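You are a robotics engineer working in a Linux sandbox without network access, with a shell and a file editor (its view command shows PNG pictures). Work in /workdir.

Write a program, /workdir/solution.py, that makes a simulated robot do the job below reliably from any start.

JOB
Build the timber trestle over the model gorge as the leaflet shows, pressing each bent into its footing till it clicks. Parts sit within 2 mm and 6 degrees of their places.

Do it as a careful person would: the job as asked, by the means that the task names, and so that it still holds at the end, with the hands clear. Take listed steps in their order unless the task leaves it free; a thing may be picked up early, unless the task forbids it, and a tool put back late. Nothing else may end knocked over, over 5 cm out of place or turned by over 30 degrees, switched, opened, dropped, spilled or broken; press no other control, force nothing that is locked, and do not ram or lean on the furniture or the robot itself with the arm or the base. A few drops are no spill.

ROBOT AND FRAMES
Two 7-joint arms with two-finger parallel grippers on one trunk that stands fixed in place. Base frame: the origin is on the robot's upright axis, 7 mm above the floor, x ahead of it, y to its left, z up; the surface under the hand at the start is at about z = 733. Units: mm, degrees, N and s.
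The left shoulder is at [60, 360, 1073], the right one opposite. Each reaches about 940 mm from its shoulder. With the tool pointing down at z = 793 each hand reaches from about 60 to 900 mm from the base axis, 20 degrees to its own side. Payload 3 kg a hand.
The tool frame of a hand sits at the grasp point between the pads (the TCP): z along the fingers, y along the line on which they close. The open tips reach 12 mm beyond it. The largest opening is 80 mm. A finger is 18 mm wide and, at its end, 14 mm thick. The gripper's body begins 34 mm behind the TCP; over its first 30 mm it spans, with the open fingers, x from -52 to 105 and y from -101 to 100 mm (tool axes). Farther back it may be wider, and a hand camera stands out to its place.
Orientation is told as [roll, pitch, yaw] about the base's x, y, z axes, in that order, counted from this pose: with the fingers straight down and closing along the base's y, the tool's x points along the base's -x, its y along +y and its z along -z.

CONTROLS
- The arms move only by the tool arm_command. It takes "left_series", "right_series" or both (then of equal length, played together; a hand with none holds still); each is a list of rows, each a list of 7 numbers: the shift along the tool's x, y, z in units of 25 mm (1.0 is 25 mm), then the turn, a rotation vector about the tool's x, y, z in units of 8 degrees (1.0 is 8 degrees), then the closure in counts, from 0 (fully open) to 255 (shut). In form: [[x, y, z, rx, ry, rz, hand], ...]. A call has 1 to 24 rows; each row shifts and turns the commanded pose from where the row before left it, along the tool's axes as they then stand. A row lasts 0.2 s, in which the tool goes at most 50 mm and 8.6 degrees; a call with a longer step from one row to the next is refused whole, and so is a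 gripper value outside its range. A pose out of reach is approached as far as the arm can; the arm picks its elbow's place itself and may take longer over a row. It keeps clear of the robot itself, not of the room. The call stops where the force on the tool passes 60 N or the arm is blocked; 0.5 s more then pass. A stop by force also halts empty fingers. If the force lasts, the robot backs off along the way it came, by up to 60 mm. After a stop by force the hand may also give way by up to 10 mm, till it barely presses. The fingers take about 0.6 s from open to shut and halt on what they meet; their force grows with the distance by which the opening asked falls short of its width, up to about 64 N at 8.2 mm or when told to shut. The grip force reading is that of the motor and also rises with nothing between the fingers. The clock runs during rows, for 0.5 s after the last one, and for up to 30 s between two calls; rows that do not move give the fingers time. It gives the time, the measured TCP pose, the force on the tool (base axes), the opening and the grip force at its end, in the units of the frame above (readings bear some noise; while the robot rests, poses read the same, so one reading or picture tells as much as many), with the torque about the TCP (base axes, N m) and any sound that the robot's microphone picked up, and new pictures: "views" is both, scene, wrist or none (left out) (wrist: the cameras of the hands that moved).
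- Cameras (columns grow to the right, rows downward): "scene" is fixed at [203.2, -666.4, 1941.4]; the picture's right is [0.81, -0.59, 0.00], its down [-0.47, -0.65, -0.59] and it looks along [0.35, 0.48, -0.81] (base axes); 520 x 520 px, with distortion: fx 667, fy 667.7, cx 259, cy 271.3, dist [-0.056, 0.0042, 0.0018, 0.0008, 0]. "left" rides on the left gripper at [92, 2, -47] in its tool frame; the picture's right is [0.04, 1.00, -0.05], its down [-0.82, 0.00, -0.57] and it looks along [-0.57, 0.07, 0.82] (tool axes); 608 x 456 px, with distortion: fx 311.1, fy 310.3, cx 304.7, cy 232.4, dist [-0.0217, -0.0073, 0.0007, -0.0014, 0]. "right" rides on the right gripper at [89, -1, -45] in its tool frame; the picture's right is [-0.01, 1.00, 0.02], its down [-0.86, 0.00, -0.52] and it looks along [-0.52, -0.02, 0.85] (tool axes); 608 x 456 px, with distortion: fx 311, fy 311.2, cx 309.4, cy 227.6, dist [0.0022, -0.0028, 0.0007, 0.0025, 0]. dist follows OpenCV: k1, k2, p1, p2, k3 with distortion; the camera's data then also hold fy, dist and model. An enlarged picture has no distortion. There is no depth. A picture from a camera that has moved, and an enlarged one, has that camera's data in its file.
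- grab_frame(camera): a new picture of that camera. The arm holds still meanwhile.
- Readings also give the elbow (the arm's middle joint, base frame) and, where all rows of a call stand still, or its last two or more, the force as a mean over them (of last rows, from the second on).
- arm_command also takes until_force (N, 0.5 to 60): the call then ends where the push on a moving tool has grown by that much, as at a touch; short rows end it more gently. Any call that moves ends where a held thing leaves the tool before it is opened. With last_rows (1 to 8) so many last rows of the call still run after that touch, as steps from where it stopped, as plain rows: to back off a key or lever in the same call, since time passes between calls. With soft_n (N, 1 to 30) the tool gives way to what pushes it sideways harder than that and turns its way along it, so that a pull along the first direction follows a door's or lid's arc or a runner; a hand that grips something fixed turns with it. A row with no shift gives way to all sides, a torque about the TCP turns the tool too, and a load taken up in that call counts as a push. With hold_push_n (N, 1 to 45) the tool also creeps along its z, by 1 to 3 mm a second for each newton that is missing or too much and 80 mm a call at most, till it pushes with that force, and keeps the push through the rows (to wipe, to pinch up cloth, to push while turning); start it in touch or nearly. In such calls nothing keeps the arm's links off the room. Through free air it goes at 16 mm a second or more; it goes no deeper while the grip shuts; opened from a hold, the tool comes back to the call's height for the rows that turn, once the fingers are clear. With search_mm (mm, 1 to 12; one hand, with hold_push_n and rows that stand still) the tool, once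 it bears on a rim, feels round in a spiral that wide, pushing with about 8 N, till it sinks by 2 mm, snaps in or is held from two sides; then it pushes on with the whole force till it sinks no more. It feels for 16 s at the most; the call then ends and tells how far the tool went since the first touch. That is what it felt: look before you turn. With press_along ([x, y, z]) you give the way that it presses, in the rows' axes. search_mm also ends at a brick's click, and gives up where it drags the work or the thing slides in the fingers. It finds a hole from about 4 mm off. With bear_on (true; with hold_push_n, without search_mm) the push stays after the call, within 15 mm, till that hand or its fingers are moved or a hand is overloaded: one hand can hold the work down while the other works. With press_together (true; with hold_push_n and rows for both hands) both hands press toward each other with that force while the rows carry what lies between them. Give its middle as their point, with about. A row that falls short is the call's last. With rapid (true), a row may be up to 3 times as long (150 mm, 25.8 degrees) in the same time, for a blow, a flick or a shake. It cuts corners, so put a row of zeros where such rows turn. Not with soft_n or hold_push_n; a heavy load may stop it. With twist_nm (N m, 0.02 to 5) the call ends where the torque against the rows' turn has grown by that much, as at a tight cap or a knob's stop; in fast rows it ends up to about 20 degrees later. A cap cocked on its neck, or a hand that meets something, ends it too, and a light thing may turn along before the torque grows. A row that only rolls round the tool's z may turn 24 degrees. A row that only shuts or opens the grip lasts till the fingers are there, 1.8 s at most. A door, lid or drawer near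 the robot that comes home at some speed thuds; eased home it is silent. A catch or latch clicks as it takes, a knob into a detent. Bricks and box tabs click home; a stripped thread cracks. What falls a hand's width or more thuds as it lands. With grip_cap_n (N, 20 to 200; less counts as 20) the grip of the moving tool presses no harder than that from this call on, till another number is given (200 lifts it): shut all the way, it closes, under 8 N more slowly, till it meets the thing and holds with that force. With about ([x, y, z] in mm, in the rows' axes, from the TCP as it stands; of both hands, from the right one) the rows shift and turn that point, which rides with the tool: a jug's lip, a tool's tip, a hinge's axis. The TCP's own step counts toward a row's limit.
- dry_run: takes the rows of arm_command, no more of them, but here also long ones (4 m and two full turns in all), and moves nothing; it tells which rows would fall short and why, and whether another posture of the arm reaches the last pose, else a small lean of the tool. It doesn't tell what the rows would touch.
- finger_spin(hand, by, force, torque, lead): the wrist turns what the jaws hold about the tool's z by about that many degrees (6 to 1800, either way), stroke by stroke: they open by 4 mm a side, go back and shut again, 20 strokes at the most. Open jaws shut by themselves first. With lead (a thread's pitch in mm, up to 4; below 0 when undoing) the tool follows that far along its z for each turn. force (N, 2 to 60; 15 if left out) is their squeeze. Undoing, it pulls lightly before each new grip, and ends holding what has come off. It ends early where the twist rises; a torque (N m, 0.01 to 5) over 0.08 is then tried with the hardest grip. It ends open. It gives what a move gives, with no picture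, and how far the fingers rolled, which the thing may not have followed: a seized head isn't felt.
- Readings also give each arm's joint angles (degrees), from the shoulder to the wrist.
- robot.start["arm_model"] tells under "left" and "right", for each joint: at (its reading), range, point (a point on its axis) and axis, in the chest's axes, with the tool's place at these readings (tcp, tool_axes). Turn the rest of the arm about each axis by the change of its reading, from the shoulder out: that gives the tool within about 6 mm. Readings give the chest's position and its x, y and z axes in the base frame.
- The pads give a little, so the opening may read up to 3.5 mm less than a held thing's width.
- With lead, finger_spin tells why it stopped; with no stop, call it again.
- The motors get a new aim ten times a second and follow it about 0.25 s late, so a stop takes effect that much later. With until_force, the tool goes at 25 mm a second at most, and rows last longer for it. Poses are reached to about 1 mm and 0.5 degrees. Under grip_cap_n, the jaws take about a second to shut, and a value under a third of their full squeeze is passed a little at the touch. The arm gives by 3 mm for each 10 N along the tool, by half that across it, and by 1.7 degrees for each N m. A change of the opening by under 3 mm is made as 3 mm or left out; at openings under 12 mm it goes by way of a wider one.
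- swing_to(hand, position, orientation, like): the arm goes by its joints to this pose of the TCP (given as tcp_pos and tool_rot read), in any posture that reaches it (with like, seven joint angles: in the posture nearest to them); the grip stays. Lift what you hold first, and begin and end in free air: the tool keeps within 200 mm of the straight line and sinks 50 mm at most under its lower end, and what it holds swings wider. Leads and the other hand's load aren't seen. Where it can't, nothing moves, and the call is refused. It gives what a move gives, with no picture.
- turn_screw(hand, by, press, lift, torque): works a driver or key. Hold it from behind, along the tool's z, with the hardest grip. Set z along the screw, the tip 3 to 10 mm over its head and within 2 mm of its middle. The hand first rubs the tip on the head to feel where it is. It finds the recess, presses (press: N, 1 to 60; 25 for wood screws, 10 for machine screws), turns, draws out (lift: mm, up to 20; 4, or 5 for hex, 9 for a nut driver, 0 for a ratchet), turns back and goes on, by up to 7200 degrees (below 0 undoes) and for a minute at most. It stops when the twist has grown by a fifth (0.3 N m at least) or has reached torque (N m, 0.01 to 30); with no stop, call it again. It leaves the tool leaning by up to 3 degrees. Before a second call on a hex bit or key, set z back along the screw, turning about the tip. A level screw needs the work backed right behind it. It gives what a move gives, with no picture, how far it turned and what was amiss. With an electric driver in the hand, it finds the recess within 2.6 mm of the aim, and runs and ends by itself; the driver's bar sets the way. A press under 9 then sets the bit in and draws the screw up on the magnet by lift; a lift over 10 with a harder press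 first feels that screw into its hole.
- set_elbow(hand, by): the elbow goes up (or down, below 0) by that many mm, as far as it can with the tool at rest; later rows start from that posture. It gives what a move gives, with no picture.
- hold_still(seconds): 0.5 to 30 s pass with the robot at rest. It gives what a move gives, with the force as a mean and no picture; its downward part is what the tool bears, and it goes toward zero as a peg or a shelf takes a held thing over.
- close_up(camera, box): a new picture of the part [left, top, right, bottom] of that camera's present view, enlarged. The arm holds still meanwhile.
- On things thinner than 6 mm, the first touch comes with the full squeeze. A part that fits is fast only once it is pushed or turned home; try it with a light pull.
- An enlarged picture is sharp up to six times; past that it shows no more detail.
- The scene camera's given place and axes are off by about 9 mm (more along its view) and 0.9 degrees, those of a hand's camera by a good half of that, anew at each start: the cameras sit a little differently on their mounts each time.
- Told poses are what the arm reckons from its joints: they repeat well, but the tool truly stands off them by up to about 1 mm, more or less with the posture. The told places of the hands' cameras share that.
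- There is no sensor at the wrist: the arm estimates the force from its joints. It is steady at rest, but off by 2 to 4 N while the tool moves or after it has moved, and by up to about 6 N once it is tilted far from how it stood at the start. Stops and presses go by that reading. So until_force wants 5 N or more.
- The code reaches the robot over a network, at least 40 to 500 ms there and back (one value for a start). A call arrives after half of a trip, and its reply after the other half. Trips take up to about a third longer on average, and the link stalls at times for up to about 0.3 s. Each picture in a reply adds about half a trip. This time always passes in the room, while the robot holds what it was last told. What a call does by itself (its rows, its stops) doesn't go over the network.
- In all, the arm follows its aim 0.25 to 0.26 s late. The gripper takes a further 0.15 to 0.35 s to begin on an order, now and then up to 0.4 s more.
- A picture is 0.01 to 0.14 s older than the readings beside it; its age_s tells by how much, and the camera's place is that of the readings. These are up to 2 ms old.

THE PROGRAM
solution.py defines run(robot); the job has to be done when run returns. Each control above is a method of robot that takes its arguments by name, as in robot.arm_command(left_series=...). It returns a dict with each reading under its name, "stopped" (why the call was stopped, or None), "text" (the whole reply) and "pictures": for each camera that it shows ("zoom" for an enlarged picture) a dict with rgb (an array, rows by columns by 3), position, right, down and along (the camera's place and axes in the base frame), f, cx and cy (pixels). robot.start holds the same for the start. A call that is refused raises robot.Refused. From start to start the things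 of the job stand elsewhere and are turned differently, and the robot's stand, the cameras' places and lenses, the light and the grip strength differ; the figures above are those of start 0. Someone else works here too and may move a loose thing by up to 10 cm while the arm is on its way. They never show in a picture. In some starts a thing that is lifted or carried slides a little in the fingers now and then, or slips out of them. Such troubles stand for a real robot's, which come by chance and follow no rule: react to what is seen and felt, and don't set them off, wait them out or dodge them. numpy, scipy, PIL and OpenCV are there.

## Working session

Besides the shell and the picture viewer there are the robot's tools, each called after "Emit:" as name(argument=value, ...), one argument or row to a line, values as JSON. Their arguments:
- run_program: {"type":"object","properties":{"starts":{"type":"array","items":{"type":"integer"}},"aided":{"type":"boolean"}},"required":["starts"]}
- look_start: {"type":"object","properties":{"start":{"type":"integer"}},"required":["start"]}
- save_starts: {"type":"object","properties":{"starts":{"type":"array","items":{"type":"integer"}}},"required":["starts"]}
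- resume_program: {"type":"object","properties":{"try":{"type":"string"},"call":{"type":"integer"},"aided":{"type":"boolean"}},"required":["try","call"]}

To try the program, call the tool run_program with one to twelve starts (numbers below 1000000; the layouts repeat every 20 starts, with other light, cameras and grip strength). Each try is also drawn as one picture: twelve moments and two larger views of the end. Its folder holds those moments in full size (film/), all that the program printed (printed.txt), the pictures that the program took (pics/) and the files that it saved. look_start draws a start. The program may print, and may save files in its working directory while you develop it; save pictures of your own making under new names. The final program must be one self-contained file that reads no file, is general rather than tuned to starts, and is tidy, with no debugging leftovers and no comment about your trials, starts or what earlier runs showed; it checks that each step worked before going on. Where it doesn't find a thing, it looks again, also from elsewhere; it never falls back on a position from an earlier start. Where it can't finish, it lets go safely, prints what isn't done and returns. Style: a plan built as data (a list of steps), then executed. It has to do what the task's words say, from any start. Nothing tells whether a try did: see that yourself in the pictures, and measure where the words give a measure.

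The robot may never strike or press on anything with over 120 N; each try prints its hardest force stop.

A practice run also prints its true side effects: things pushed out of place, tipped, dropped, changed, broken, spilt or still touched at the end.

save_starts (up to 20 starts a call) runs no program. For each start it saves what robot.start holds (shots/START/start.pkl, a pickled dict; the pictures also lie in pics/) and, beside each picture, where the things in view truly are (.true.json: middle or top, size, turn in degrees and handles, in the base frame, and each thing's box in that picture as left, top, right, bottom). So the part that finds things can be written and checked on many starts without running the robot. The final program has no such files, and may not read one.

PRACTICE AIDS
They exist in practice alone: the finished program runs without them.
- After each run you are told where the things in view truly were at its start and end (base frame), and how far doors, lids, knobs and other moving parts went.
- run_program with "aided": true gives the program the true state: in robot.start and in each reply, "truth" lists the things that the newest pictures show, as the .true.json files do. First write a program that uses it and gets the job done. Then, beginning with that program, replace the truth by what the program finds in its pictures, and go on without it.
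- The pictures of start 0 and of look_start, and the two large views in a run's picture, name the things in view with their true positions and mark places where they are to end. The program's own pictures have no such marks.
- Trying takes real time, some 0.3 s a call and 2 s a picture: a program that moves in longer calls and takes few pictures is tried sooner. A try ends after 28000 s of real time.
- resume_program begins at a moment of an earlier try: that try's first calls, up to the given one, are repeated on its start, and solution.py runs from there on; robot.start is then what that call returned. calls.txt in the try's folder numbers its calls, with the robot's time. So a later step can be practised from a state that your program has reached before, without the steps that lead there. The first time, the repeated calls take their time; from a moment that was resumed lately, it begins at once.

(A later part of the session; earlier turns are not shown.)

```bash
cd /workdir && cat src/80_build.py
```

```text
# ---------------------------------------------------------------- building

# Shifts with which a part is offered to its place, one after the other.
OFFERS = ((0, 0), (0, 0), (0, 0), (-0.6, 0.5), (0.6, -0.5), (-0.6, -0.5), (0.6, 0.5))


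class Builder(Surveyor):
    """Takes the parts and builds them in."""

    def __init__(self, robot):
        super().__init__(robot)
        self.plan, self.tried, self.setbacks = [], [], 0
        self.held = None

    # Taking, carrying and setting down

    def first_possible(self, grasps):
        """The cheapest of the grasps that the arm can go through with. Those like one already tried cost more."""
        for grasp in grasps:
            grasp.price += sum(20 * np.all(np.less(gap(grasp.take, take), (3, 12))) for take in self.tried)
        for grasp in sorted(grasps, key=lambda grasp: grasp.price):
            above = shift(z=100) @ grasp.take
            self.make_room(grasp.arm)
            if grasp.arm.can_follow(above, grasp.take, above, shift(z=40) @ grasp.put, shift(z=-8) @ grasp.put):
                say('  GRASP', grasp.part.kind.name, grasp.arm.name, round(grasp.price), 'rough' * grasp.rough, 'from', grasp.part.middle.round(), round(lean(grasp.part.at)), grasp.arm.attitude(grasp.take).round(), grasp.arm.attitude(grasp.put).round(), round(grasp.width), round(grasp.opening - grasp.width), 'to', grasp.goal[:3, 3].round(), round(lean(grasp.goal)))
                return grasp
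            say('     dry run failed', round(grasp.price))
        return None

    def look_again(self, grasp):
        """From just above a part, check that it is still there and refine its pose."""
        arm, part, kind, covers = grasp.arm, grasp.part, grasp.part.kind, self.site.covers(grasp.part)
        arm.set_opening(FULL_OPENING)
        for rise in (50, 100, 160):
            tool = shift(z=rise) @ grasp.take
            if rise > 100 and not arm.can_follow(tool):
                return
            self.travel(arm, tool)
            view = arm.shoot(part.corners, 12)
            if view.sees(apply(part.at, kind.core), covers).mean() > 0.2:
                turn = np.degrees(1 / kind.shape.radius)
                at, fit = fit_part(kind, [view], part.at, (1, 1, 0.3, 0.2 * turn, 0.2 * turn, turn),
                                   (2.5, 1.5, 1, 0.6), covers, tries=3)
                say('   pregrasp', rise, fit.values[:6], round(fit.score, 2))
                if fit.score < 0.45:
                    part.doubt = FAR
                    raise Setback("it is no longer where it was")
                part.at = at
                return

    def pick(self, grasp):
        arm = grasp.arm
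        grasp.part.sure = False
        self.tried.append(grasp.take)
        self.look_again(grasp)
        take = grasp.take
        way = unit((0, 0, 1) - take[2, 1] * take[:3, 1])
        arm.set_opening(grasp.opening)
        arm.settle(pose(22 * way) @ take)
        if not arm.go(pose(20 * way) @ take, take, step=4, rest=1, until_force=9):
            arm.go(pose(50 * way) @ arm.aim)
            raise Setback("the fingers met something")
        arm.move_fingers(0)
        say('   closed', apply(inverse(take), arm.at[:3, 3]), arm.opening, round(grasp.width, 1), arm.force)
        grasp.usual_hold = grasp.hold = grasp.hold @ pose(apply(inverse(take), arm.at[:3, 3]) * (1, 0, 1))
        if not grasp.holds() or not arm.go(shift(z=14) @ arm.aim, step=4, until_force=18):
            arm.move_fingers(max(grasp.opening, arm.opening + 2 * RELEASE_GAP))
            arm.go(pose(50 * way) @ arm.aim, step=15)
            raise Setback("it did not come up with the fingers")
        self.held = grasp
        self.check_hold()

    def check_hold(self):
        grasp = self.held
        grasp.part.at = grasp.arm.at @ inverse(grasp.hold)
        if not grasp.holds():
            raise Setback("it slipped in the fingers")

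    def carry(self, rise):
        """Bring the part over its goal, with room to spare in case it turns in the fingers."""
        grasp, part = self.held, self.held.part
        load = apply(inverse(grasp.hold), part.kind.skin)
        load = np.concatenate([apply(turned(y=angle), load) for angle in (-6, 6)])
        self.travel(grasp.arm, shift(z=rise + part.kind.shape.radius / 10) @ grasp.put, load, part)
        self.check_hold()

    def release(self):
        """Open the fingers and lift them off the part; then shut them, to feel that it has stayed behind."""
        grasp, arm, part = self.held, self.held.arm, self.held.part
        part.at = arm.at @ inverse(grasp.hold)
        clear = max(50, part.corners[:, 2].max() + 30 - arm.at[2, 3])
        arm.move_fingers(max(grasp.width, arm.opening) + 2 * RELEASE_GAP)
        arm.go(*[shift(z=rise) @ arm.aim for rise in (3, 8, 14, 22, 34, clear)])
        arm.move_fingers(0)
        if not arm.empty:
            raise Setback("it clings to a finger")
        self.held = None

    def set_down(self):
        """Put the part on the table."""
        grasp = self.held
        self.carry(12)
        grasp.arm.settle(shift(z=10) @ grasp.put)
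        grasp.arm.lower(grasp.put, 6)
        say('   set down', grasp.arm.at[:3, 3] - grasp.put[:3, 3], grasp.arm.opening)
        self.release()
        grasp.part.askew = False

    def let_go(self):
        """Lower whatever the hand still has onto a free spot. If it is gone, it will be looked for below the hand."""
        if not self.held:
            return
        site, grasp, arm, part = self.site, self.held, self.held.arm, self.held.part
        part.at, part.doubt = arm.at @ inverse(grasp.hold), FAR
        arm.move_fingers(0)
        if arm.empty:
            self.held = None
            return
        relief, load = site.relief(part), apply(inverse(grasp.hold), part.kind.skin)
        spot = free_spot(site, relief, sorted(self.arms, key=lambda other: other is not arm), part.kind)
        tools = [(price, goal @ grasp.hold) for price, goal in resting_goals(site, spot, part)]
        tools = [(price + arm.effort(tool) + crowding(site, relief, arm, tool, [(0, grasp.width)])[0], tool)
                 for price, tool in tools]
        tools = (tool for price, tool in sorted(tools, key=lambda option: option[0])
                 if price < DEAREST and self.route(arm, shift(z=30) @ tool, load + (0, 0, 15), part))
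        tool = next(tools, tool_pose(spot + (0, 0, max(FINGER_TIP, load[:, 2].max()))))
        self.travel(arm, shift(z=30) @ tool, load + (0, 0, 15), part)
        arm.lower(tool, 6)
        self.release()
        part.doubt = NEAR

    # Building in

    def see_hold(self):
        """Measure where the part in the fingers is against the gorge, and so how it is held; if enough of it shows."""
        self.check_hold()
        grasp, arm, part, kind = self.held, self.held.arm, self.held.part, self.held.part.kind
        views, covers = self.views_under(arm, part), self.site.covers(part)
        turn = np.degrees(1 / min(kind.shape.radius, 50))

        def fit_held(hold):
            return fit_part(kind, views, arm.at @ inverse(hold), (1.5, 0.7, 1.5, 0.6 * turn, 2 * turn, 0.8 * turn),
                            (3, 2, 1.2, 0.7, 0.5), covers, pivot=arm.at @ shift(z=PAD_MIDDLE))

        at, fit = fit_held(grasp.usual_hold)
        if sum(fit.counts) < 60:
            say('   hidden', fit.counts)
            return
        slides = np.random.default_rng(0).normal(size=(50, 6)) * (1, 0, 0.6, 0, turn, 0) * np.c_[np.linspace(1.5, 7, 50)]
        holds = [*(roll @ grasp.hold for roll in kind.rolls), *(grasp.hold @ nudged(np.eye(4), slide) for slide in slides)]
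        for k, hold in enumerate(holds):
            if fit.score < 0.72 - 0.004 * k:
                other_at, other = fit_held(hold)
                if other.score > max(fit.score + 0.05, 0.48) and other.evidence > fit.evidence + 12:
                    at, fit, grasp.usual_hold = other_at, other, inverse(other_at) @ arm.at
                    say('     slid', k, round(fit.score, 2))
        say('   in hand', (D := inverse(arm.at) @ at @ grasp.hold)[:3, 3], spin_of(D), np.round(fit.scores, 2), fit.counts, 'off', at[:3, 3] - grasp.goal[:3, 3], spin_of(at @ inverse(grasp.goal)))
        if fit.score < 0.42:
            raise Setback("it cannot be made out in the fingers")
        part.at, grasp.hold = at, inverse(at) @ arm.at

    def line_up(self, height):
        """Bring the part to a height over its goal, as the cameras see the two."""
        grasp, arm = self.held, self.held.arm
        for _ in range(4):
            before = grasp.put
            self.see_hold()
            if np.all(np.less(gap(shift(z=height) @ grasp.put, arm.at), (1.5, 1))) and gap(before, grasp.put)[0] < 0.6:
                return
            room, _ = crowding(self.site, self.site.relief(grasp.part), arm, shift(z=1.5) @ grasp.put, [(0, grasp.width + 2)])
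            if arm.effort(grasp.put, 718) + room == np.inf:
                raise Setback("it has slid too far in the fingers")
            if gap(grasp.put, arm.at)[1] > 4:
                self.carry(height + 6)
            else:
                arm.settle(shift(z=height) @ grasp.put)

    def seat(self, step):
        """Lower the part until it has gone into its place, and let go. Each try allows for how the last ones strayed."""
        grasp, arm, depth = self.held, self.held.arm, step.depth * self.site.scale
        self.carry(depth + 8)
        self.clicks.clear()
        stray = np.zeros(2)
        for tries, offer in enumerate(OFFERS, 1):
            self.line_up(depth + 2)
            target = shift(*(offer - stray)) @ grasp.put
            arm.lower(target, 6)
            stray += ((arm.at - target)[:2, 3].clip(-1.5, 1.5) - stray) / min(tries, 2)
            say('   touch', arm.at[:3, 3] - target[:3, 3], spin_of(arm.at @ inverse(target)), arm.force, len(self.clicks))
            if depth - 2.2 < arm.at[2, 3] - target[2, 3] < depth + 1:
                arm.lower(target, 11)
                say('   again', arm.at[:3, 3] - target[:3, 3], spin_of(arm.at @ inverse(target)), arm.force, len(self.clicks))
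            if self.clicks:
                break
            self.see_hold()
            if np.all(np.less(grasp.part.misfit(grasp.goal, 30), (1.3, depth - 1.3))):
                break
            arm.go(shift(z=depth + 7) @ arm.aim, step=2, rest=3)
        else:
            raise Setback("it does not go in")
        self.release()

    def press_home(self, bent):
        """Press on the top of a bent with the shut fingers, held straight down."""
        top = apply(bent.at, (0, 0, bent.kind.shape.high[2] + FINGER_TIP))
        options = [(arm, tool_pose(top, heading(bent.at) + yaw)) for arm in self.arms for yaw in (0, 180)]
        arm, tool = min(options, key=lambda one: one[0].effort(one[1]) + np.dot(gap(one[1], one[0].aim), (0.02, 0.03)))
        arm.set_opening(0)
        self.travel(arm, shift(z=12) @ tool)
        arm.settle(shift(z=4) @ tool)
        arm.press(tool)
        arm.go(shift(z=45) @ arm.aim, step=12)

    def sits_right(self, part, arm):
        """Look from two sides whether a built part under that hand is in its place."""
        site, kind, turn = self.site, part.kind, np.degrees(1 / part.kind.shape.radius)
        arm.move_fingers(FULL_OPENING)
        views = self.views_under(arm, part)
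        at, fit = fit_part(kind, views, part.at, (1, 1, 1, turn, turn, turn), (2.5, 1.5, 0.8, 0.5), site.covers(part), 8)
        tint = site.search(kind, views, askew=True, but=part).rate(at[None])[0]
        misfit = [*Part(kind, at).misfit(part.at), gap(at, part.at)[1]]
        say('   CHECK', fit.values[:6], np.round(fit.scores, 2), np.round(misfit, 2), round(tint, 2))
        return fit.score > 0.45 and tint > 0.12 and np.all(np.less(misfit, (2.5, 1.8, 5)))

    # The actions of the plan. Each returns whether its step is done.

    def clear(self, step):
        """Move the loose parts of a kind to a free spot, if the trestle would later keep the hands from them."""
        site, kind = self.site, self.site.kinds[step.part]
        fits = [other for other in self.plan if other.action == "fit"]
        standing = [Part(site.kinds[other.part], site.place(other)) for other in fits[:fits.index(replace(step, action="fit"))]]

        def near(part):
            return min(np.linalg.norm((part.middle - other.middle)[:2]) for other in standing) < 150

        if not site.lacks(kind) and all(part.fit.score > 0.6 and not near(part) for part in site.loose(kind)):
            return True
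        for part in filter(near, self.locate(kind, kind.count)):
            later = min((grasp.price for grasp in plan_moves(site, self.arms, part, site.place(step), standing)), default=DEAREST)
            if grasp := self.first_possible(plan_detours(site, site.relief(part), self.arms, part, later - 10)):
                self.pick(grasp)
                self.set_down()
                return False
        return True

    def fit(self, step):
        """Take a part of the right kind and build it in; if need be, first put it where it is easier to take.

        After a setback all loose ones are looked for, and one that has come to lie on the gorge is taken first.
        """
        site, kind, goal = self.site, self.site.kinds[step.part], self.site.place(step)
        parts = self.locate(kind, site.unbuilt(kind) if self.setbacks else 1)
        parts = [part for part in parts if site.over_gorge(part)] or parts
        grasp = self.first_possible([grasp for part in parts for grasp in plan_moves(site, self.arms, part, goal)])
        if not grasp:
            site.mistaken += parts
            site.parts = [part for part in site.parts if part not in parts]
            raise Setback("no hand can take it")
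        self.pick(grasp)
        if gap(grasp.goal, goal)[0] > 1:
            self.set_down()
            return False
        self.seat(step)
        grasp.part.at, grasp.part.built = grasp.goal, True
        return True

    def press(self, step):
        """Press a bent into its footing until it clicks. If no click is heard, look whether it is home."""
        for _ in range(2):
            if (bent := self.site.built_in(step)) and not self.clicks:
                self.press_home(bent)
        return bool(bent and self.clicks) or self.check(step)

    def check(self, step):
        """Look whether a part sits in its place, if need be a second time from elsewhere. Fit it anew if not."""
        part = self.site.built_in(step)
        if not part:
            self.fit(step)
            return False
        above = part.middle + (0, 0, part.kind.shape.middle[2] + 65)
        looks = [(arm, tool_pose(above, heading(self.site.at) + yaw, -8)) for arm in self.arms for yaw in (0, -35, 35)]
        looks.sort(key=lambda look: look[0].effort(look[1]))
        looks[:0] = [(arm, arm.aim) for arm in self.arms if np.linalg.norm(arm.aim[:3, 3] - above) < 45]
        for arm, tool in looks[:2]:
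            if tool is not arm.aim:
                self.travel(arm, tool)
            if self.sits_right(part, arm):
                return True
        part.built, part.askew = False, True
        raise Setback("it does not sit right")

    def execute(self, step):
        say('STEP', step)
        self.tried, self.setbacks, troubled = [], 0, False
        for _ in range(14):
            try:
                if troubled:
                    self.let_go()
                    self.follow_board()
                    troubled = False
                if getattr(self, step.action)(step):
                    return
            except Setback as setback:
                print(f"Setback ({step}): {setback}.")
                self.setbacks, troubled = self.setbacks + 1, True
        raise Failure(f"it was not possible to {step}")

    def build(self):
        self.find_gorge()
        say('gorge', self.site.at[:3, 3], heading(self.site.at), self.site.scale, [round(s.weight ** .5, 2) for s in self.sightings])
        self.plan = make_plan(self.read_leaflet())
        self.site.find_clutter(self.survey())
        while self.plan:
            self.execute(self.plan[0])
            del self.plan[0]

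    def withdraw(self):
        """Put down what is still held, and take the hands clear."""
        for _ in range(3):
            with suppress(Setback, Failure):
                self.let_go()
        for arm in list(self.busy):
            with suppress(Setback):
                self.park(arm)


def run(robot):
    builder = Builder(robot)
    try:
        builder.build()
        print("The trestle is built.")
    except (Setback, Failure) as failure:
        print(f"Stopped: {failure}. Not done: {'; '.join(map(str, builder.plan)) or 'the whole trestle'}.")
    finally:
        builder.withdraw()
```

```bash
cd /workdir && cat src/70_survey.py && cat dev/sub.py dev/mk.sh dev/final.sh
```

```text
# ---------------------------------------------------------------- the plan

@dataclass
class Step:
    """An action on a part whose place is given in the gorge's frame. There it sinks `depth` into a slot or over a peg."""
    action: str
    part: str
    place: tuple
    depth: float

    def __str__(self):
        y = self.place[1]
        return f"{self.action} the {self.part} {'on the left' if y > 0 else 'on the right' if y < 0 else 'in the middle'}"


def make_plan(barrels):
    """The leaflet's steps; barrels are the (x, y) at which its view from above shows them.

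    Before them, loose parts that the growing trestle would shut in are moved clear. Each bent is pressed home and
    each other part is checked, as are in the end those that the last one was fitted beside.
    """
    fits = [
        Step("fit", "tall bent", (0, 0, 12), 4.5),
        *[Step("fit", "medium bent", (0, y, 26), 4.5) for y in (-50, 50)],
        *[Step("fit", "short bent", (0, y, 46), 4.5) for y in (-100, 100)],
        *[Step("fit", "abutment", (0, y, 66), 4.5) for y in (139, -139)],
        *[Step("fit", "stringer", (0, y, 84), 3.5) for y in (100, 0, -100)],
        Step("fit", "track", (0, 0, 93), 3.0),
        *[Step("fit", "platform", (x, y, 84), 3.5) for x, y in barrels],
    ]
    last = {step.part: step for step in fits}
    return [*[replace(last[part], action="clear") for part in ("track", "abutment", "stringer", "platform")],
            *[step for fit in fits for step in (fit, replace(fit, action="press" if "bent" in fit.part else "check"))],
            *[replace(fit, action="check") for fit in fits[-3:-1]]]


# ---------------------------------------------------------------- measuring the gorge and the cameras

@dataclass
class Sighting:
    """The pose of a gorge of the usual scale in a camera, and the pose of that camera as it was told."""
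    arm: Arm
    told: np.ndarray
    seen_as: np.ndarray
    weight: float


def reconcile(sightings, arms):
    """The gorge's pose and scale that agree best with the sightings. Corrects the cameras' mounts to match."""
    first = sightings[0].told @ sightings[0].seen_as
    pivot = np.array([0, 0, 35])

    def unpack(values):
        return (pose(first[:3, 3] + values[:3]) @ turned(z=heading(first) + values[3]), USUAL_SCALE + values[4] / 100,
                {arm: nudged(np.eye(4), six) for arm, six in zip(arms, values[5:].reshape(2, 6))})

    def misfits(values):
        at, scale, corrections = unpack(values)
        rows = [values[4:] / np.r_[3, [3, 3, 8, 0.5, 0.5, 0.5] * 2]]
        for one in sightings:
            expected = inverse(one.told @ corrections[one.arm]) @ at
            offset = apply(one.seen_as, pivot * USUAL_SCALE) * scale / USUAL_SCALE - apply(expected, pivot * scale)
            turn = spin_of(one.seen_as[:3, :3] @ expected[:3, :3].T)
            rows.append(one.weight * np.r_[offset, turn] / (0.35, 0.35, 0.7, 0.25, 0.25, 0.08))
        return np.concatenate(rows)

    at, scale, corrections = unpack(least_squares(misfits, np.zeros(17), loss="soft_l1", f_scale=1.5).x)
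    for arm in arms:
        arm.correction = corrections[arm]
    return at, scale


def spot_gorge(view, middle, half, yaws, slack):
    """The pose in which a gorge of the usual scale fits the picture best, and its score."""
    shape = gorge_shape(USUAL_SCALE)
    ray = unit(middle - view.at[:3, 3])
    places = np.concatenate([grid(middle + depth * ray, (*half[:2], 0), 1.5 * slack)
                             for depth in np.arange(-half[2], half[2] + 1, 5 * slack)])
    grass = view.likeness(*COLOURS["grass"])
    green = cv2.blur(grass, (round(view.f / 6),) * 2)
    guesses = Search(shape, USUAL_SCALE * GRASS, [view], [grass]).find(
        [turned(z=yaw) for yaw in yaws], places[view.read(green, places) > 0.2], slack, (1.5, 1.5, 3, 0.2, 0.2, 0.6))
    fits = [fit_pose(shape, [view], guess, (2.5, 2.5, 5, 0.7, 0.7, 1), (2.5, 2, 1.5, 1, 0.7, 0.5), tries=6)
            for guess in guesses]
    return max(((at, fit.score) for at, fit in fits), key=lambda found: found[1], default=(None, 0))


def spot_barrels(view, leaflet):
    """The end (x, y) of each medium bent that is red in the leaflet's view from above; None if that is unclear."""
    ends = [[(x, y) for x in (-29, 29)] for y in (50, -50)]
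    red = np.array([[view.read(view.tones(2.0)[..., 1], apply(leaflet @ PLAN_VIEW, PLAN_SCALE * grid((x, y, 0), (6, 6, 0), 1))).max()
                     for x, y in pair] for pair in ends])
    return [pair[k] for pair, k in zip(ends, red.argmax(1))] if np.ptp(red, axis=1).min() > 0.15 else None


# ---------------------------------------------------------------- looking round

# The left hand's views, which the right one mirrors. For calibrating: the y on the gorge that the camera faces,
# and the tool's yaw, pitch and roll. For surveying: where the camera stands and what it faces, in the gorge's frame.
CALIBRATION_VIEWS = ((30, -45, 14, 0), (-100, 0, 0, 0), (30, 0, -10, -22), (30, 40, -15, 0), (180, 0, 0, 0),
                     (30, 0, 0, 0), (30, -20, 10, 15))
SURVEY_VIEWS = (((-190, 90, 370), (-30, 170, 0)), ((-170, 340, 370), (-30, 250, 0)), ((60, 260, 370), (0, 150, 0)))


class Surveyor:
    """Moves the hands through free air and finds out where things are."""

    def __init__(self, robot):
        self.clicks = []
        self.left, self.right = self.arms = [Arm(robot, name, self.clicks) for name in ("left", "right")]
        self.busy = set(self.arms)
        self.site = None
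        self.sightings = []

    def route(self, arm, target, load=None, but=None):
        """The corners of a way up, across and down that clears everything, also with a load (points, tool axes).

        It goes across as high as its higher end if the arm can do that. None if the arm has no way.
        """
        needed = min(arm.aim[2, 3], target[2, 3])
        if self.site:
            points = np.r_[finger_points(round(arm.opening)), body_points(arm), np.zeros((1, 3)) if load is None else load]
            relief = self.site.relief(but)
            np.maximum(np.maximum(relief.heights, self.site.clutter.heights), self.site.point(0, 0, 76)[2], relief.heights)
            needed = max(needed, *(T[2, 3] + 12 - relief.clearance(apply(T, points), 7) for T in arm.line(arm.aim, target, 10)))
        for height in (max(needed, arm.aim[2, 3], target[2, 3]), needed + 40, needed):
            corners = [*(shift(z=height - T[2, 3]) @ T for T in (arm.aim, target) if height - T[2, 3] > 1), target]
            hands = (apply(T, body_points(arm)) for T in arm.path(*corners))
            if (not self.site or all(map(self.site.clear_of_shelf, hands))) and arm.can_follow(*corners):
                return corners
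            say('     no route', arm.name, round(height), target[:3, 3].round(), round(arm.wound))
        return None

    def travel(self, arm, target, load=None, but=None):
        self.make_room(arm, empty=load is None)
        if not (corners := self.route(arm, target, load, but)):
            raise Setback(f"the {arm.name} arm has no way there")
        self.busy.add(arm)
        arm.go(*corners, step=45 if load is None else 25, rest=3)

    def park(self, arm):
        """Take an arm off to its own side, and undo the twist that it gathers as it works."""
        if corners := self.route(arm, arm.park):
            arm.go(*corners)
        else:
            with suppress(Setback):
                arm.go(shift(z=max(PARK[2] - arm.aim[2, 3], 0)) @ arm.aim)
        if not corners or arm.wound > 15:
            arm.unwind()
        self.busy.discard(arm)

    def make_room(self, arm, empty=True):
        """Park the other arm; and this one for a moment, if it is empty and much twisted."""
        for other in self.busy - {arm}:
            self.park(other)
        if empty and arm.wound > 45:
            self.park(arm)

    def free_air(self, arm, tool):
        hand = apply(tool, np.r_[body_points(arm), finger_points(FULL_OPENING)])
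        return not self.site or (self.site.ground.clearance(hand, 14) > 35 and self.site.clutter.clearance(hand, 14) > 0)

    def look(self, arm, tools, points=None):
        """A picture of the points from the first of the tool poses that the arm gets to."""
        self.make_room(arm)
        arm.set_opening(FULL_OPENING)
        for tool in tools:
            if self.free_air(arm, tool) and arm.reaches(tool):
                with suppress(Setback):
                    self.travel(arm, tool)
                    break
        return arm.shoot(points)

    def look_from(self, arm, eye, target, points=None):
        tools = (tool for retreat in arm.retreats(eye) for tool in arm.view_poses(eye + retreat, target)[:8:4])
        return self.look(arm, tools, points)

    def find_gorge(self):
        for x, y in ((700, 0), (700, 250), (700, -250), (520, 0)):
            arm, middle = self.left if y >= 0 else self.right, np.array([x, y, 750])
            view = self.look_from(arm, middle + (-200, 0, 365), middle + (40, 0, 0))
            at, score = spot_gorge(view, middle, (170, 280, 40), np.arange(-20, 21, 2), 2)
            if score > 0.4:
                self.site, self.sightings = Site(pose(at[:3, 3]) @ turned(z=heading(at)), USUAL_SCALE), []
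                if self.calibrate(self.left) and self.calibrate(self.right):
                    return
        raise Failure("the gorge was not found")

    def calibrate(self, arm):
        """Look at the gorge from several sides, to learn where it is and how the camera sits on this hand."""
        greys = []
        for y, yaw, pitch, roll in CALIBRATION_VIEWS:
            site = self.site
            tool = arm.facing(site.point(0, arm.side * y, 30), 250, arm.side * yaw, pitch, arm.side * roll)
            view = self.look(arm, (pose(retreat) @ tool for retreat in arm.retreats(tool[:3, 3])),
                             apply(site.at, site.scale * RIMS * (2.2, 1.1, 1)))
            view.grey = view.tone(apply(site.at, site.scale * GRASS * (0.6, 1, 1))) - COLOURS["grass"][0]
            middle = view.at[:3, 3] + (site.at[:3, 3] - view.at[:3, 3]) * USUAL_SCALE / site.scale
            at, score = spot_gorge(view, middle, (15, 15, 18), heading(site.at) + np.arange(-3, 4), 1.2)
            if score > 0.6:
                self.sightings.append(Sighting(arm, view.told, inverse(view.at) @ at, score ** 2))
                self.site = Site(*reconcile(self.sightings, self.arms))
                greys.append(view.tone(apply(at, USUAL_SCALE * RIMS)))
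                arm.grey = np.median(greys, 0)
            if len(greys) == 5:
                break
        return len(greys) >= 4

    def read_leaflet(self):
        """Notes where the leaflet stands, and returns the places of the barrels in its view from above."""
        site, shape = self.site, leaflet_shape(1.0)
        for arm, eye in ((self.right, (-80, -60, 340)), (self.left, (-60, 20, 320)), (self.right, (-150, -150, 400))):
            view = self.look_from(arm, site.point(*eye), site.point(170, -40, 40))
            places = np.concatenate([grid(site.point(170, 0, z), (130, 200, 0), 6) for z in range(-26, 7, 8)])
            search = Search(shape, apply(PLAN_VIEW, PLAN_SCALE * GRASS * (1, 1, 0)), [view], [view.likeness(*COLOURS["grass"])])
            for guess in search.find([turned(z=yaw) for yaw in range(-20, 21, 2)], places, 4, (3, 3, 4, 0, 0, 1), 2):
                at, fit = fit_pose(shape, [view], guess, (4, 4, 6, 0.1, 0.3, 1), (6, 4, 3, 2), tries=6)
                if fit.score > 0.68 and (barrels := spot_barrels(arm.shoot(apply(at, shape.solids[1][0])), at)):
                    eye = view.at[:3, 3]
                    scale = (site.table + SHEET_FOOT - eye[2]) / (at[2, 3] - eye[2])
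                    site.add_leaflet(pose(eye + scale * (at[:3, 3] - eye), at[:3, :3]), scale)
                    return barrels
        raise Failure("the leaflet could not be read")

    def survey(self, wanted=None, turn=0):
        """Look over the whole table. Each turn looks from other places."""
        site, views = self.site, []
        for arm in sorted(self.arms, key=lambda arm: arm not in self.busy):
            for eye, target in SURVEY_VIEWS:
                eye, target = (site.point(x, arm.side * y, z) for x, y, z in (eye, target))
                views.append(self.look_from(arm, eye + apply(turned(z=130 * turn), (50 * (turn > 0), 0, 0)), target))
        site.find_parts(views, site.point(-20, 0), (380, 580), wanted)
        return views

    def views_round(self, points, count, turn=0):
        """Enlarged pictures of the points from up to three sides."""
        middle = (points.min(0) + points.max(0)) / 2
        arm = max(self.arms, key=lambda arm: arm.side * middle[1] + 300 * (arm in self.busy))
        height = max(self.site.table + 290, middle[2] + 200) - middle[2]
        return [self.look_from(arm, middle + apply(turned(z=35 * turn), (x, arm.side * y, height)), middle, points)
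                for x, y in ((-110, -70), (-50, 140), (70, 30))[:count]]

    def inspect(self, part, turn):
        """Look closely at where a part is believed to be, and find the loose parts there anew."""
        site, middle, half = self.site, part.middle, part.kind.shape.radius + part.doubt
        points = block(2 * half, 2 * half, site.table, max(site.table + 40, middle[2]), middle).reshape(-1, 3)
        found = site.find_parts(self.views_round(points, 3, turn), middle, (half, half), part.kind)
        for other in found:
            other.sure = (other.kind.colour == part.kind.colour and part.doubt == NEAR and other.fit.score > 0.55 - 0.02 * turn
                          and np.abs(other.middle - middle)[:2].max() < half - 5)
        if not any(other.kind is part.kind and (other.sure or part.doubt == FAR) for other in found):
            site.mistaken.append(part)

    def locate(self, kind, count=1):
        """The loose parts of a kind whose poses are known from close by; at least that many."""
        site = self.site
        for turn in range(10 + count):
            if len(sure := [part for part in site.loose(kind) if part.sure]) >= count:
                return sure
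            part = max((part for part in site.loose(kind) if not part.sure), key=site.belief, default=None)
            if part and turn - count not in (2, 6):
                self.inspect(part, turn)
            else:
                self.survey(kind, turn + 1)
        raise Failure(f"a loose {kind.name} was not found")

    def follow_board(self):
        """Look whether the board has slid."""
        site = self.site
        views = self.views_round(apply(site.at, site.gorge.corners), 2)
        at, fit = fit_pose(site.gorge, views, site.at, (3, 3, 0, 0, 0, 0.8), (4, 2.5, 1.5, 1), site.covers()[1:], tries=25)
        say('   board', fit.values[:6], round(fit.score, 2))
        if fit.score > 0.5 and np.any(np.greater(gap(at, site.at), (1.5, 0.4))):
            site.move(at)

    def align(self, view, but):
        """Correct a picture's pose by the gorge and what is built on it."""
        site = self.site
        pivot, covers = site.at @ shift(z=60), [*site.covers(but)[1:], (but.kind.hull, but.at, 1.5)]
        things = [(site.gorge, site.at), *[(part.kind.shape, part.at) for part in site.parts if part.built and part is not but]]
        sights = [(view, shape, [cover for cover in [(site.gorge, site.at, -0.4), *covers] if cover[1] is not at])
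                  for shape, at in things]

        def camera(values):
            return pivot @ inverse(nudged(pivot, values)) @ view.at

        fit = fit_edges(sights, lambda values: [inverse(camera(values)) @ at for _, at in things],
                        (0.8, 0.8, 0.6, 0.12, 0.12, 0.2), (2.2, 1.5, 1, 0.7, 0.5), np.zeros(6), 200)
        say('     align', fit.values, round(fit.score, 2), sum(fit.counts))
        if fit.score > 0.4:
            view.at, view.wobble = camera(fit.values), 0.05

    def watch(self, arm, part):
        """The other arm, brought to where its camera sees the part under this hand from a second side."""
        other, middle = self.left if arm is self.right else self.right, part.middle
        if other in self.busy:
            return other
        shape, covers = part.kind.shape, [*self.site.covers(part), (hand_shape(arm, round(arm.opening)), arm.at, 2.0)]
        telling = np.flatnonzero(shape.lengths < 120)[::3]
        own = unit((arm.at @ arm.mount)[:3, 3] - middle)
        forearm = np.linspace(apply(arm.at, (0, 0, -WRIST_LENGTH)), arm.shoulder, 12)

        def outlook(eye):
            points = apply(part.at, shape.points[shape.edges_seen(apply(inverse(part.at), eye), telling)])
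            hidden = np.any([cover.hides(apply(inverse(at), eye), apply(inverse(at), points), grow) for cover, at, grow in covers], 0)
            return np.sum(~hidden) * (min(np.linalg.norm(np.cross(unit(eye - middle), own)), 0.7) - (eye - middle)[0] / 2000)

        def clear(tool):
            hand = hand_shape(other, FULL_OPENING)
            return (hand.distance(apply(inverse(tool) @ arm.at, body_points(arm))).min() > 50
                    and hand.distance(apply(inverse(tool), forearm)).min() > 140)

        ways = [apply(turned(z=-other.side * azimuth) @ turned(y=rise), (-1, 0, 0))
                for azimuth in range(10, 101, 15) for rise in (30, 42)]
        ways.sort(key=lambda way: -outlook(middle + 400 * way))
        tools = (tool for way in ways for distance in (370, 420, 480) for tool in other.view_poses(middle + distance * way, middle)[:2])
        for tool in tools:
            corners = self.free_air(other, tool) and clear(tool) and self.route(other, tool)
            if corners and all(map(clear, other.path(*corners))):
                self.busy.add(other)
                other.set_opening(FULL_OPENING)
                say('   watcher', apply(inverse(self.site.at), (tool @ other.mount)[:3, 3]), other.attitude(tool))
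                other.go(*corners, rest=4)
                return other
        raise Setback("the other hand cannot get a view of it")

    def views_under(self, arm, part):
        """Aligned pictures of a part in or under a hand: by that hand and, end by end, by the other."""
        other = self.watch(arm, part)
        skin = part.kind.skin[np.argsort(part.kind.skin[:, 1])]
        views = [other.shoot(apply(part.at, piece), 16) for piece in np.array_split(skin, int(np.ptp(skin[:, 1]) / 110) + 1)[::2]]
        for view in views:
            view.covers.append((hand_shape(arm, round(arm.opening)), arm.at, 1.5))
        views.append(arm.shoot(apply(part.at, skin.clip(-80, 80)), 25))
        for view in views:
            self.align(view, part)
        return views


def sub(f,a,b):
    import glob
    f=glob.glob('/workdir/src/%s*.py'%f)[0] if f.isdigit() else f
    s=open(f).read();assert s.count(a)==1,(f,s.count(a),a);open(f,'w').write(s.replace(a,b))
def between_(f,a,b,new):
    "replace from the start of a up to (not including) b"
    import glob
    f=glob.glob('/workdir/src/%s*.py'%f)[0] if f.isdigit() else f
    s=open(f).read();assert s.count(a)==1,(f,s.count(a),a);i=s.index(a);j=s.index(b,i+1) if b else len(s);open(f,'w').write(s[:i]+new+s[j:])
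cd /workdir; cat src/*.py dev/rec.py > solution.py; python3 -c "import solution"
cd /workdir; cat src/*.py | grep -v '^ *say(' | python3 -c "import sys;print(sys.stdin.read().rstrip())" > solution.py; python3 -c "import solution"
python3 - <<'P'
import ast,collections,builtins
src=open('/workdir/solution.py').read();t=ast.parse(src)
loads=collections.Counter();defs=set()
for n in ast.walk(t):
    if isinstance(n,ast.Name): (loads.update([n.id]) if isinstance(n.ctx,ast.Load) else defs.add(n.id))
    elif isinstance(n,ast.Attribute): (loads.update([n.attr]) if isinstance(n.ctx,ast.Load) else defs.add(n.attr))
    elif isinstance(n,(ast.FunctionDef,ast.ClassDef)): defs.add(n.name)
    elif isinstance(n,ast.arg): defs.add(n.arg)
    elif isinstance(n,ast.alias): defs.add(n.asname or n.name)
    elif isinstance(n,ast.ExceptHandler) and n.name: defs.add(n.name)
print('unused',sorted(d for d in defs if not loads[d]))
print('undefined',sorted({n.id for n in ast.walk(t) if isinstance(n,ast.Name)}-defs-set(dir(builtins))))
print('lines',src.count('\n'),'long',[i+1 for i,l in enumerate(src.splitlines()) if len(l)>132])
P
```

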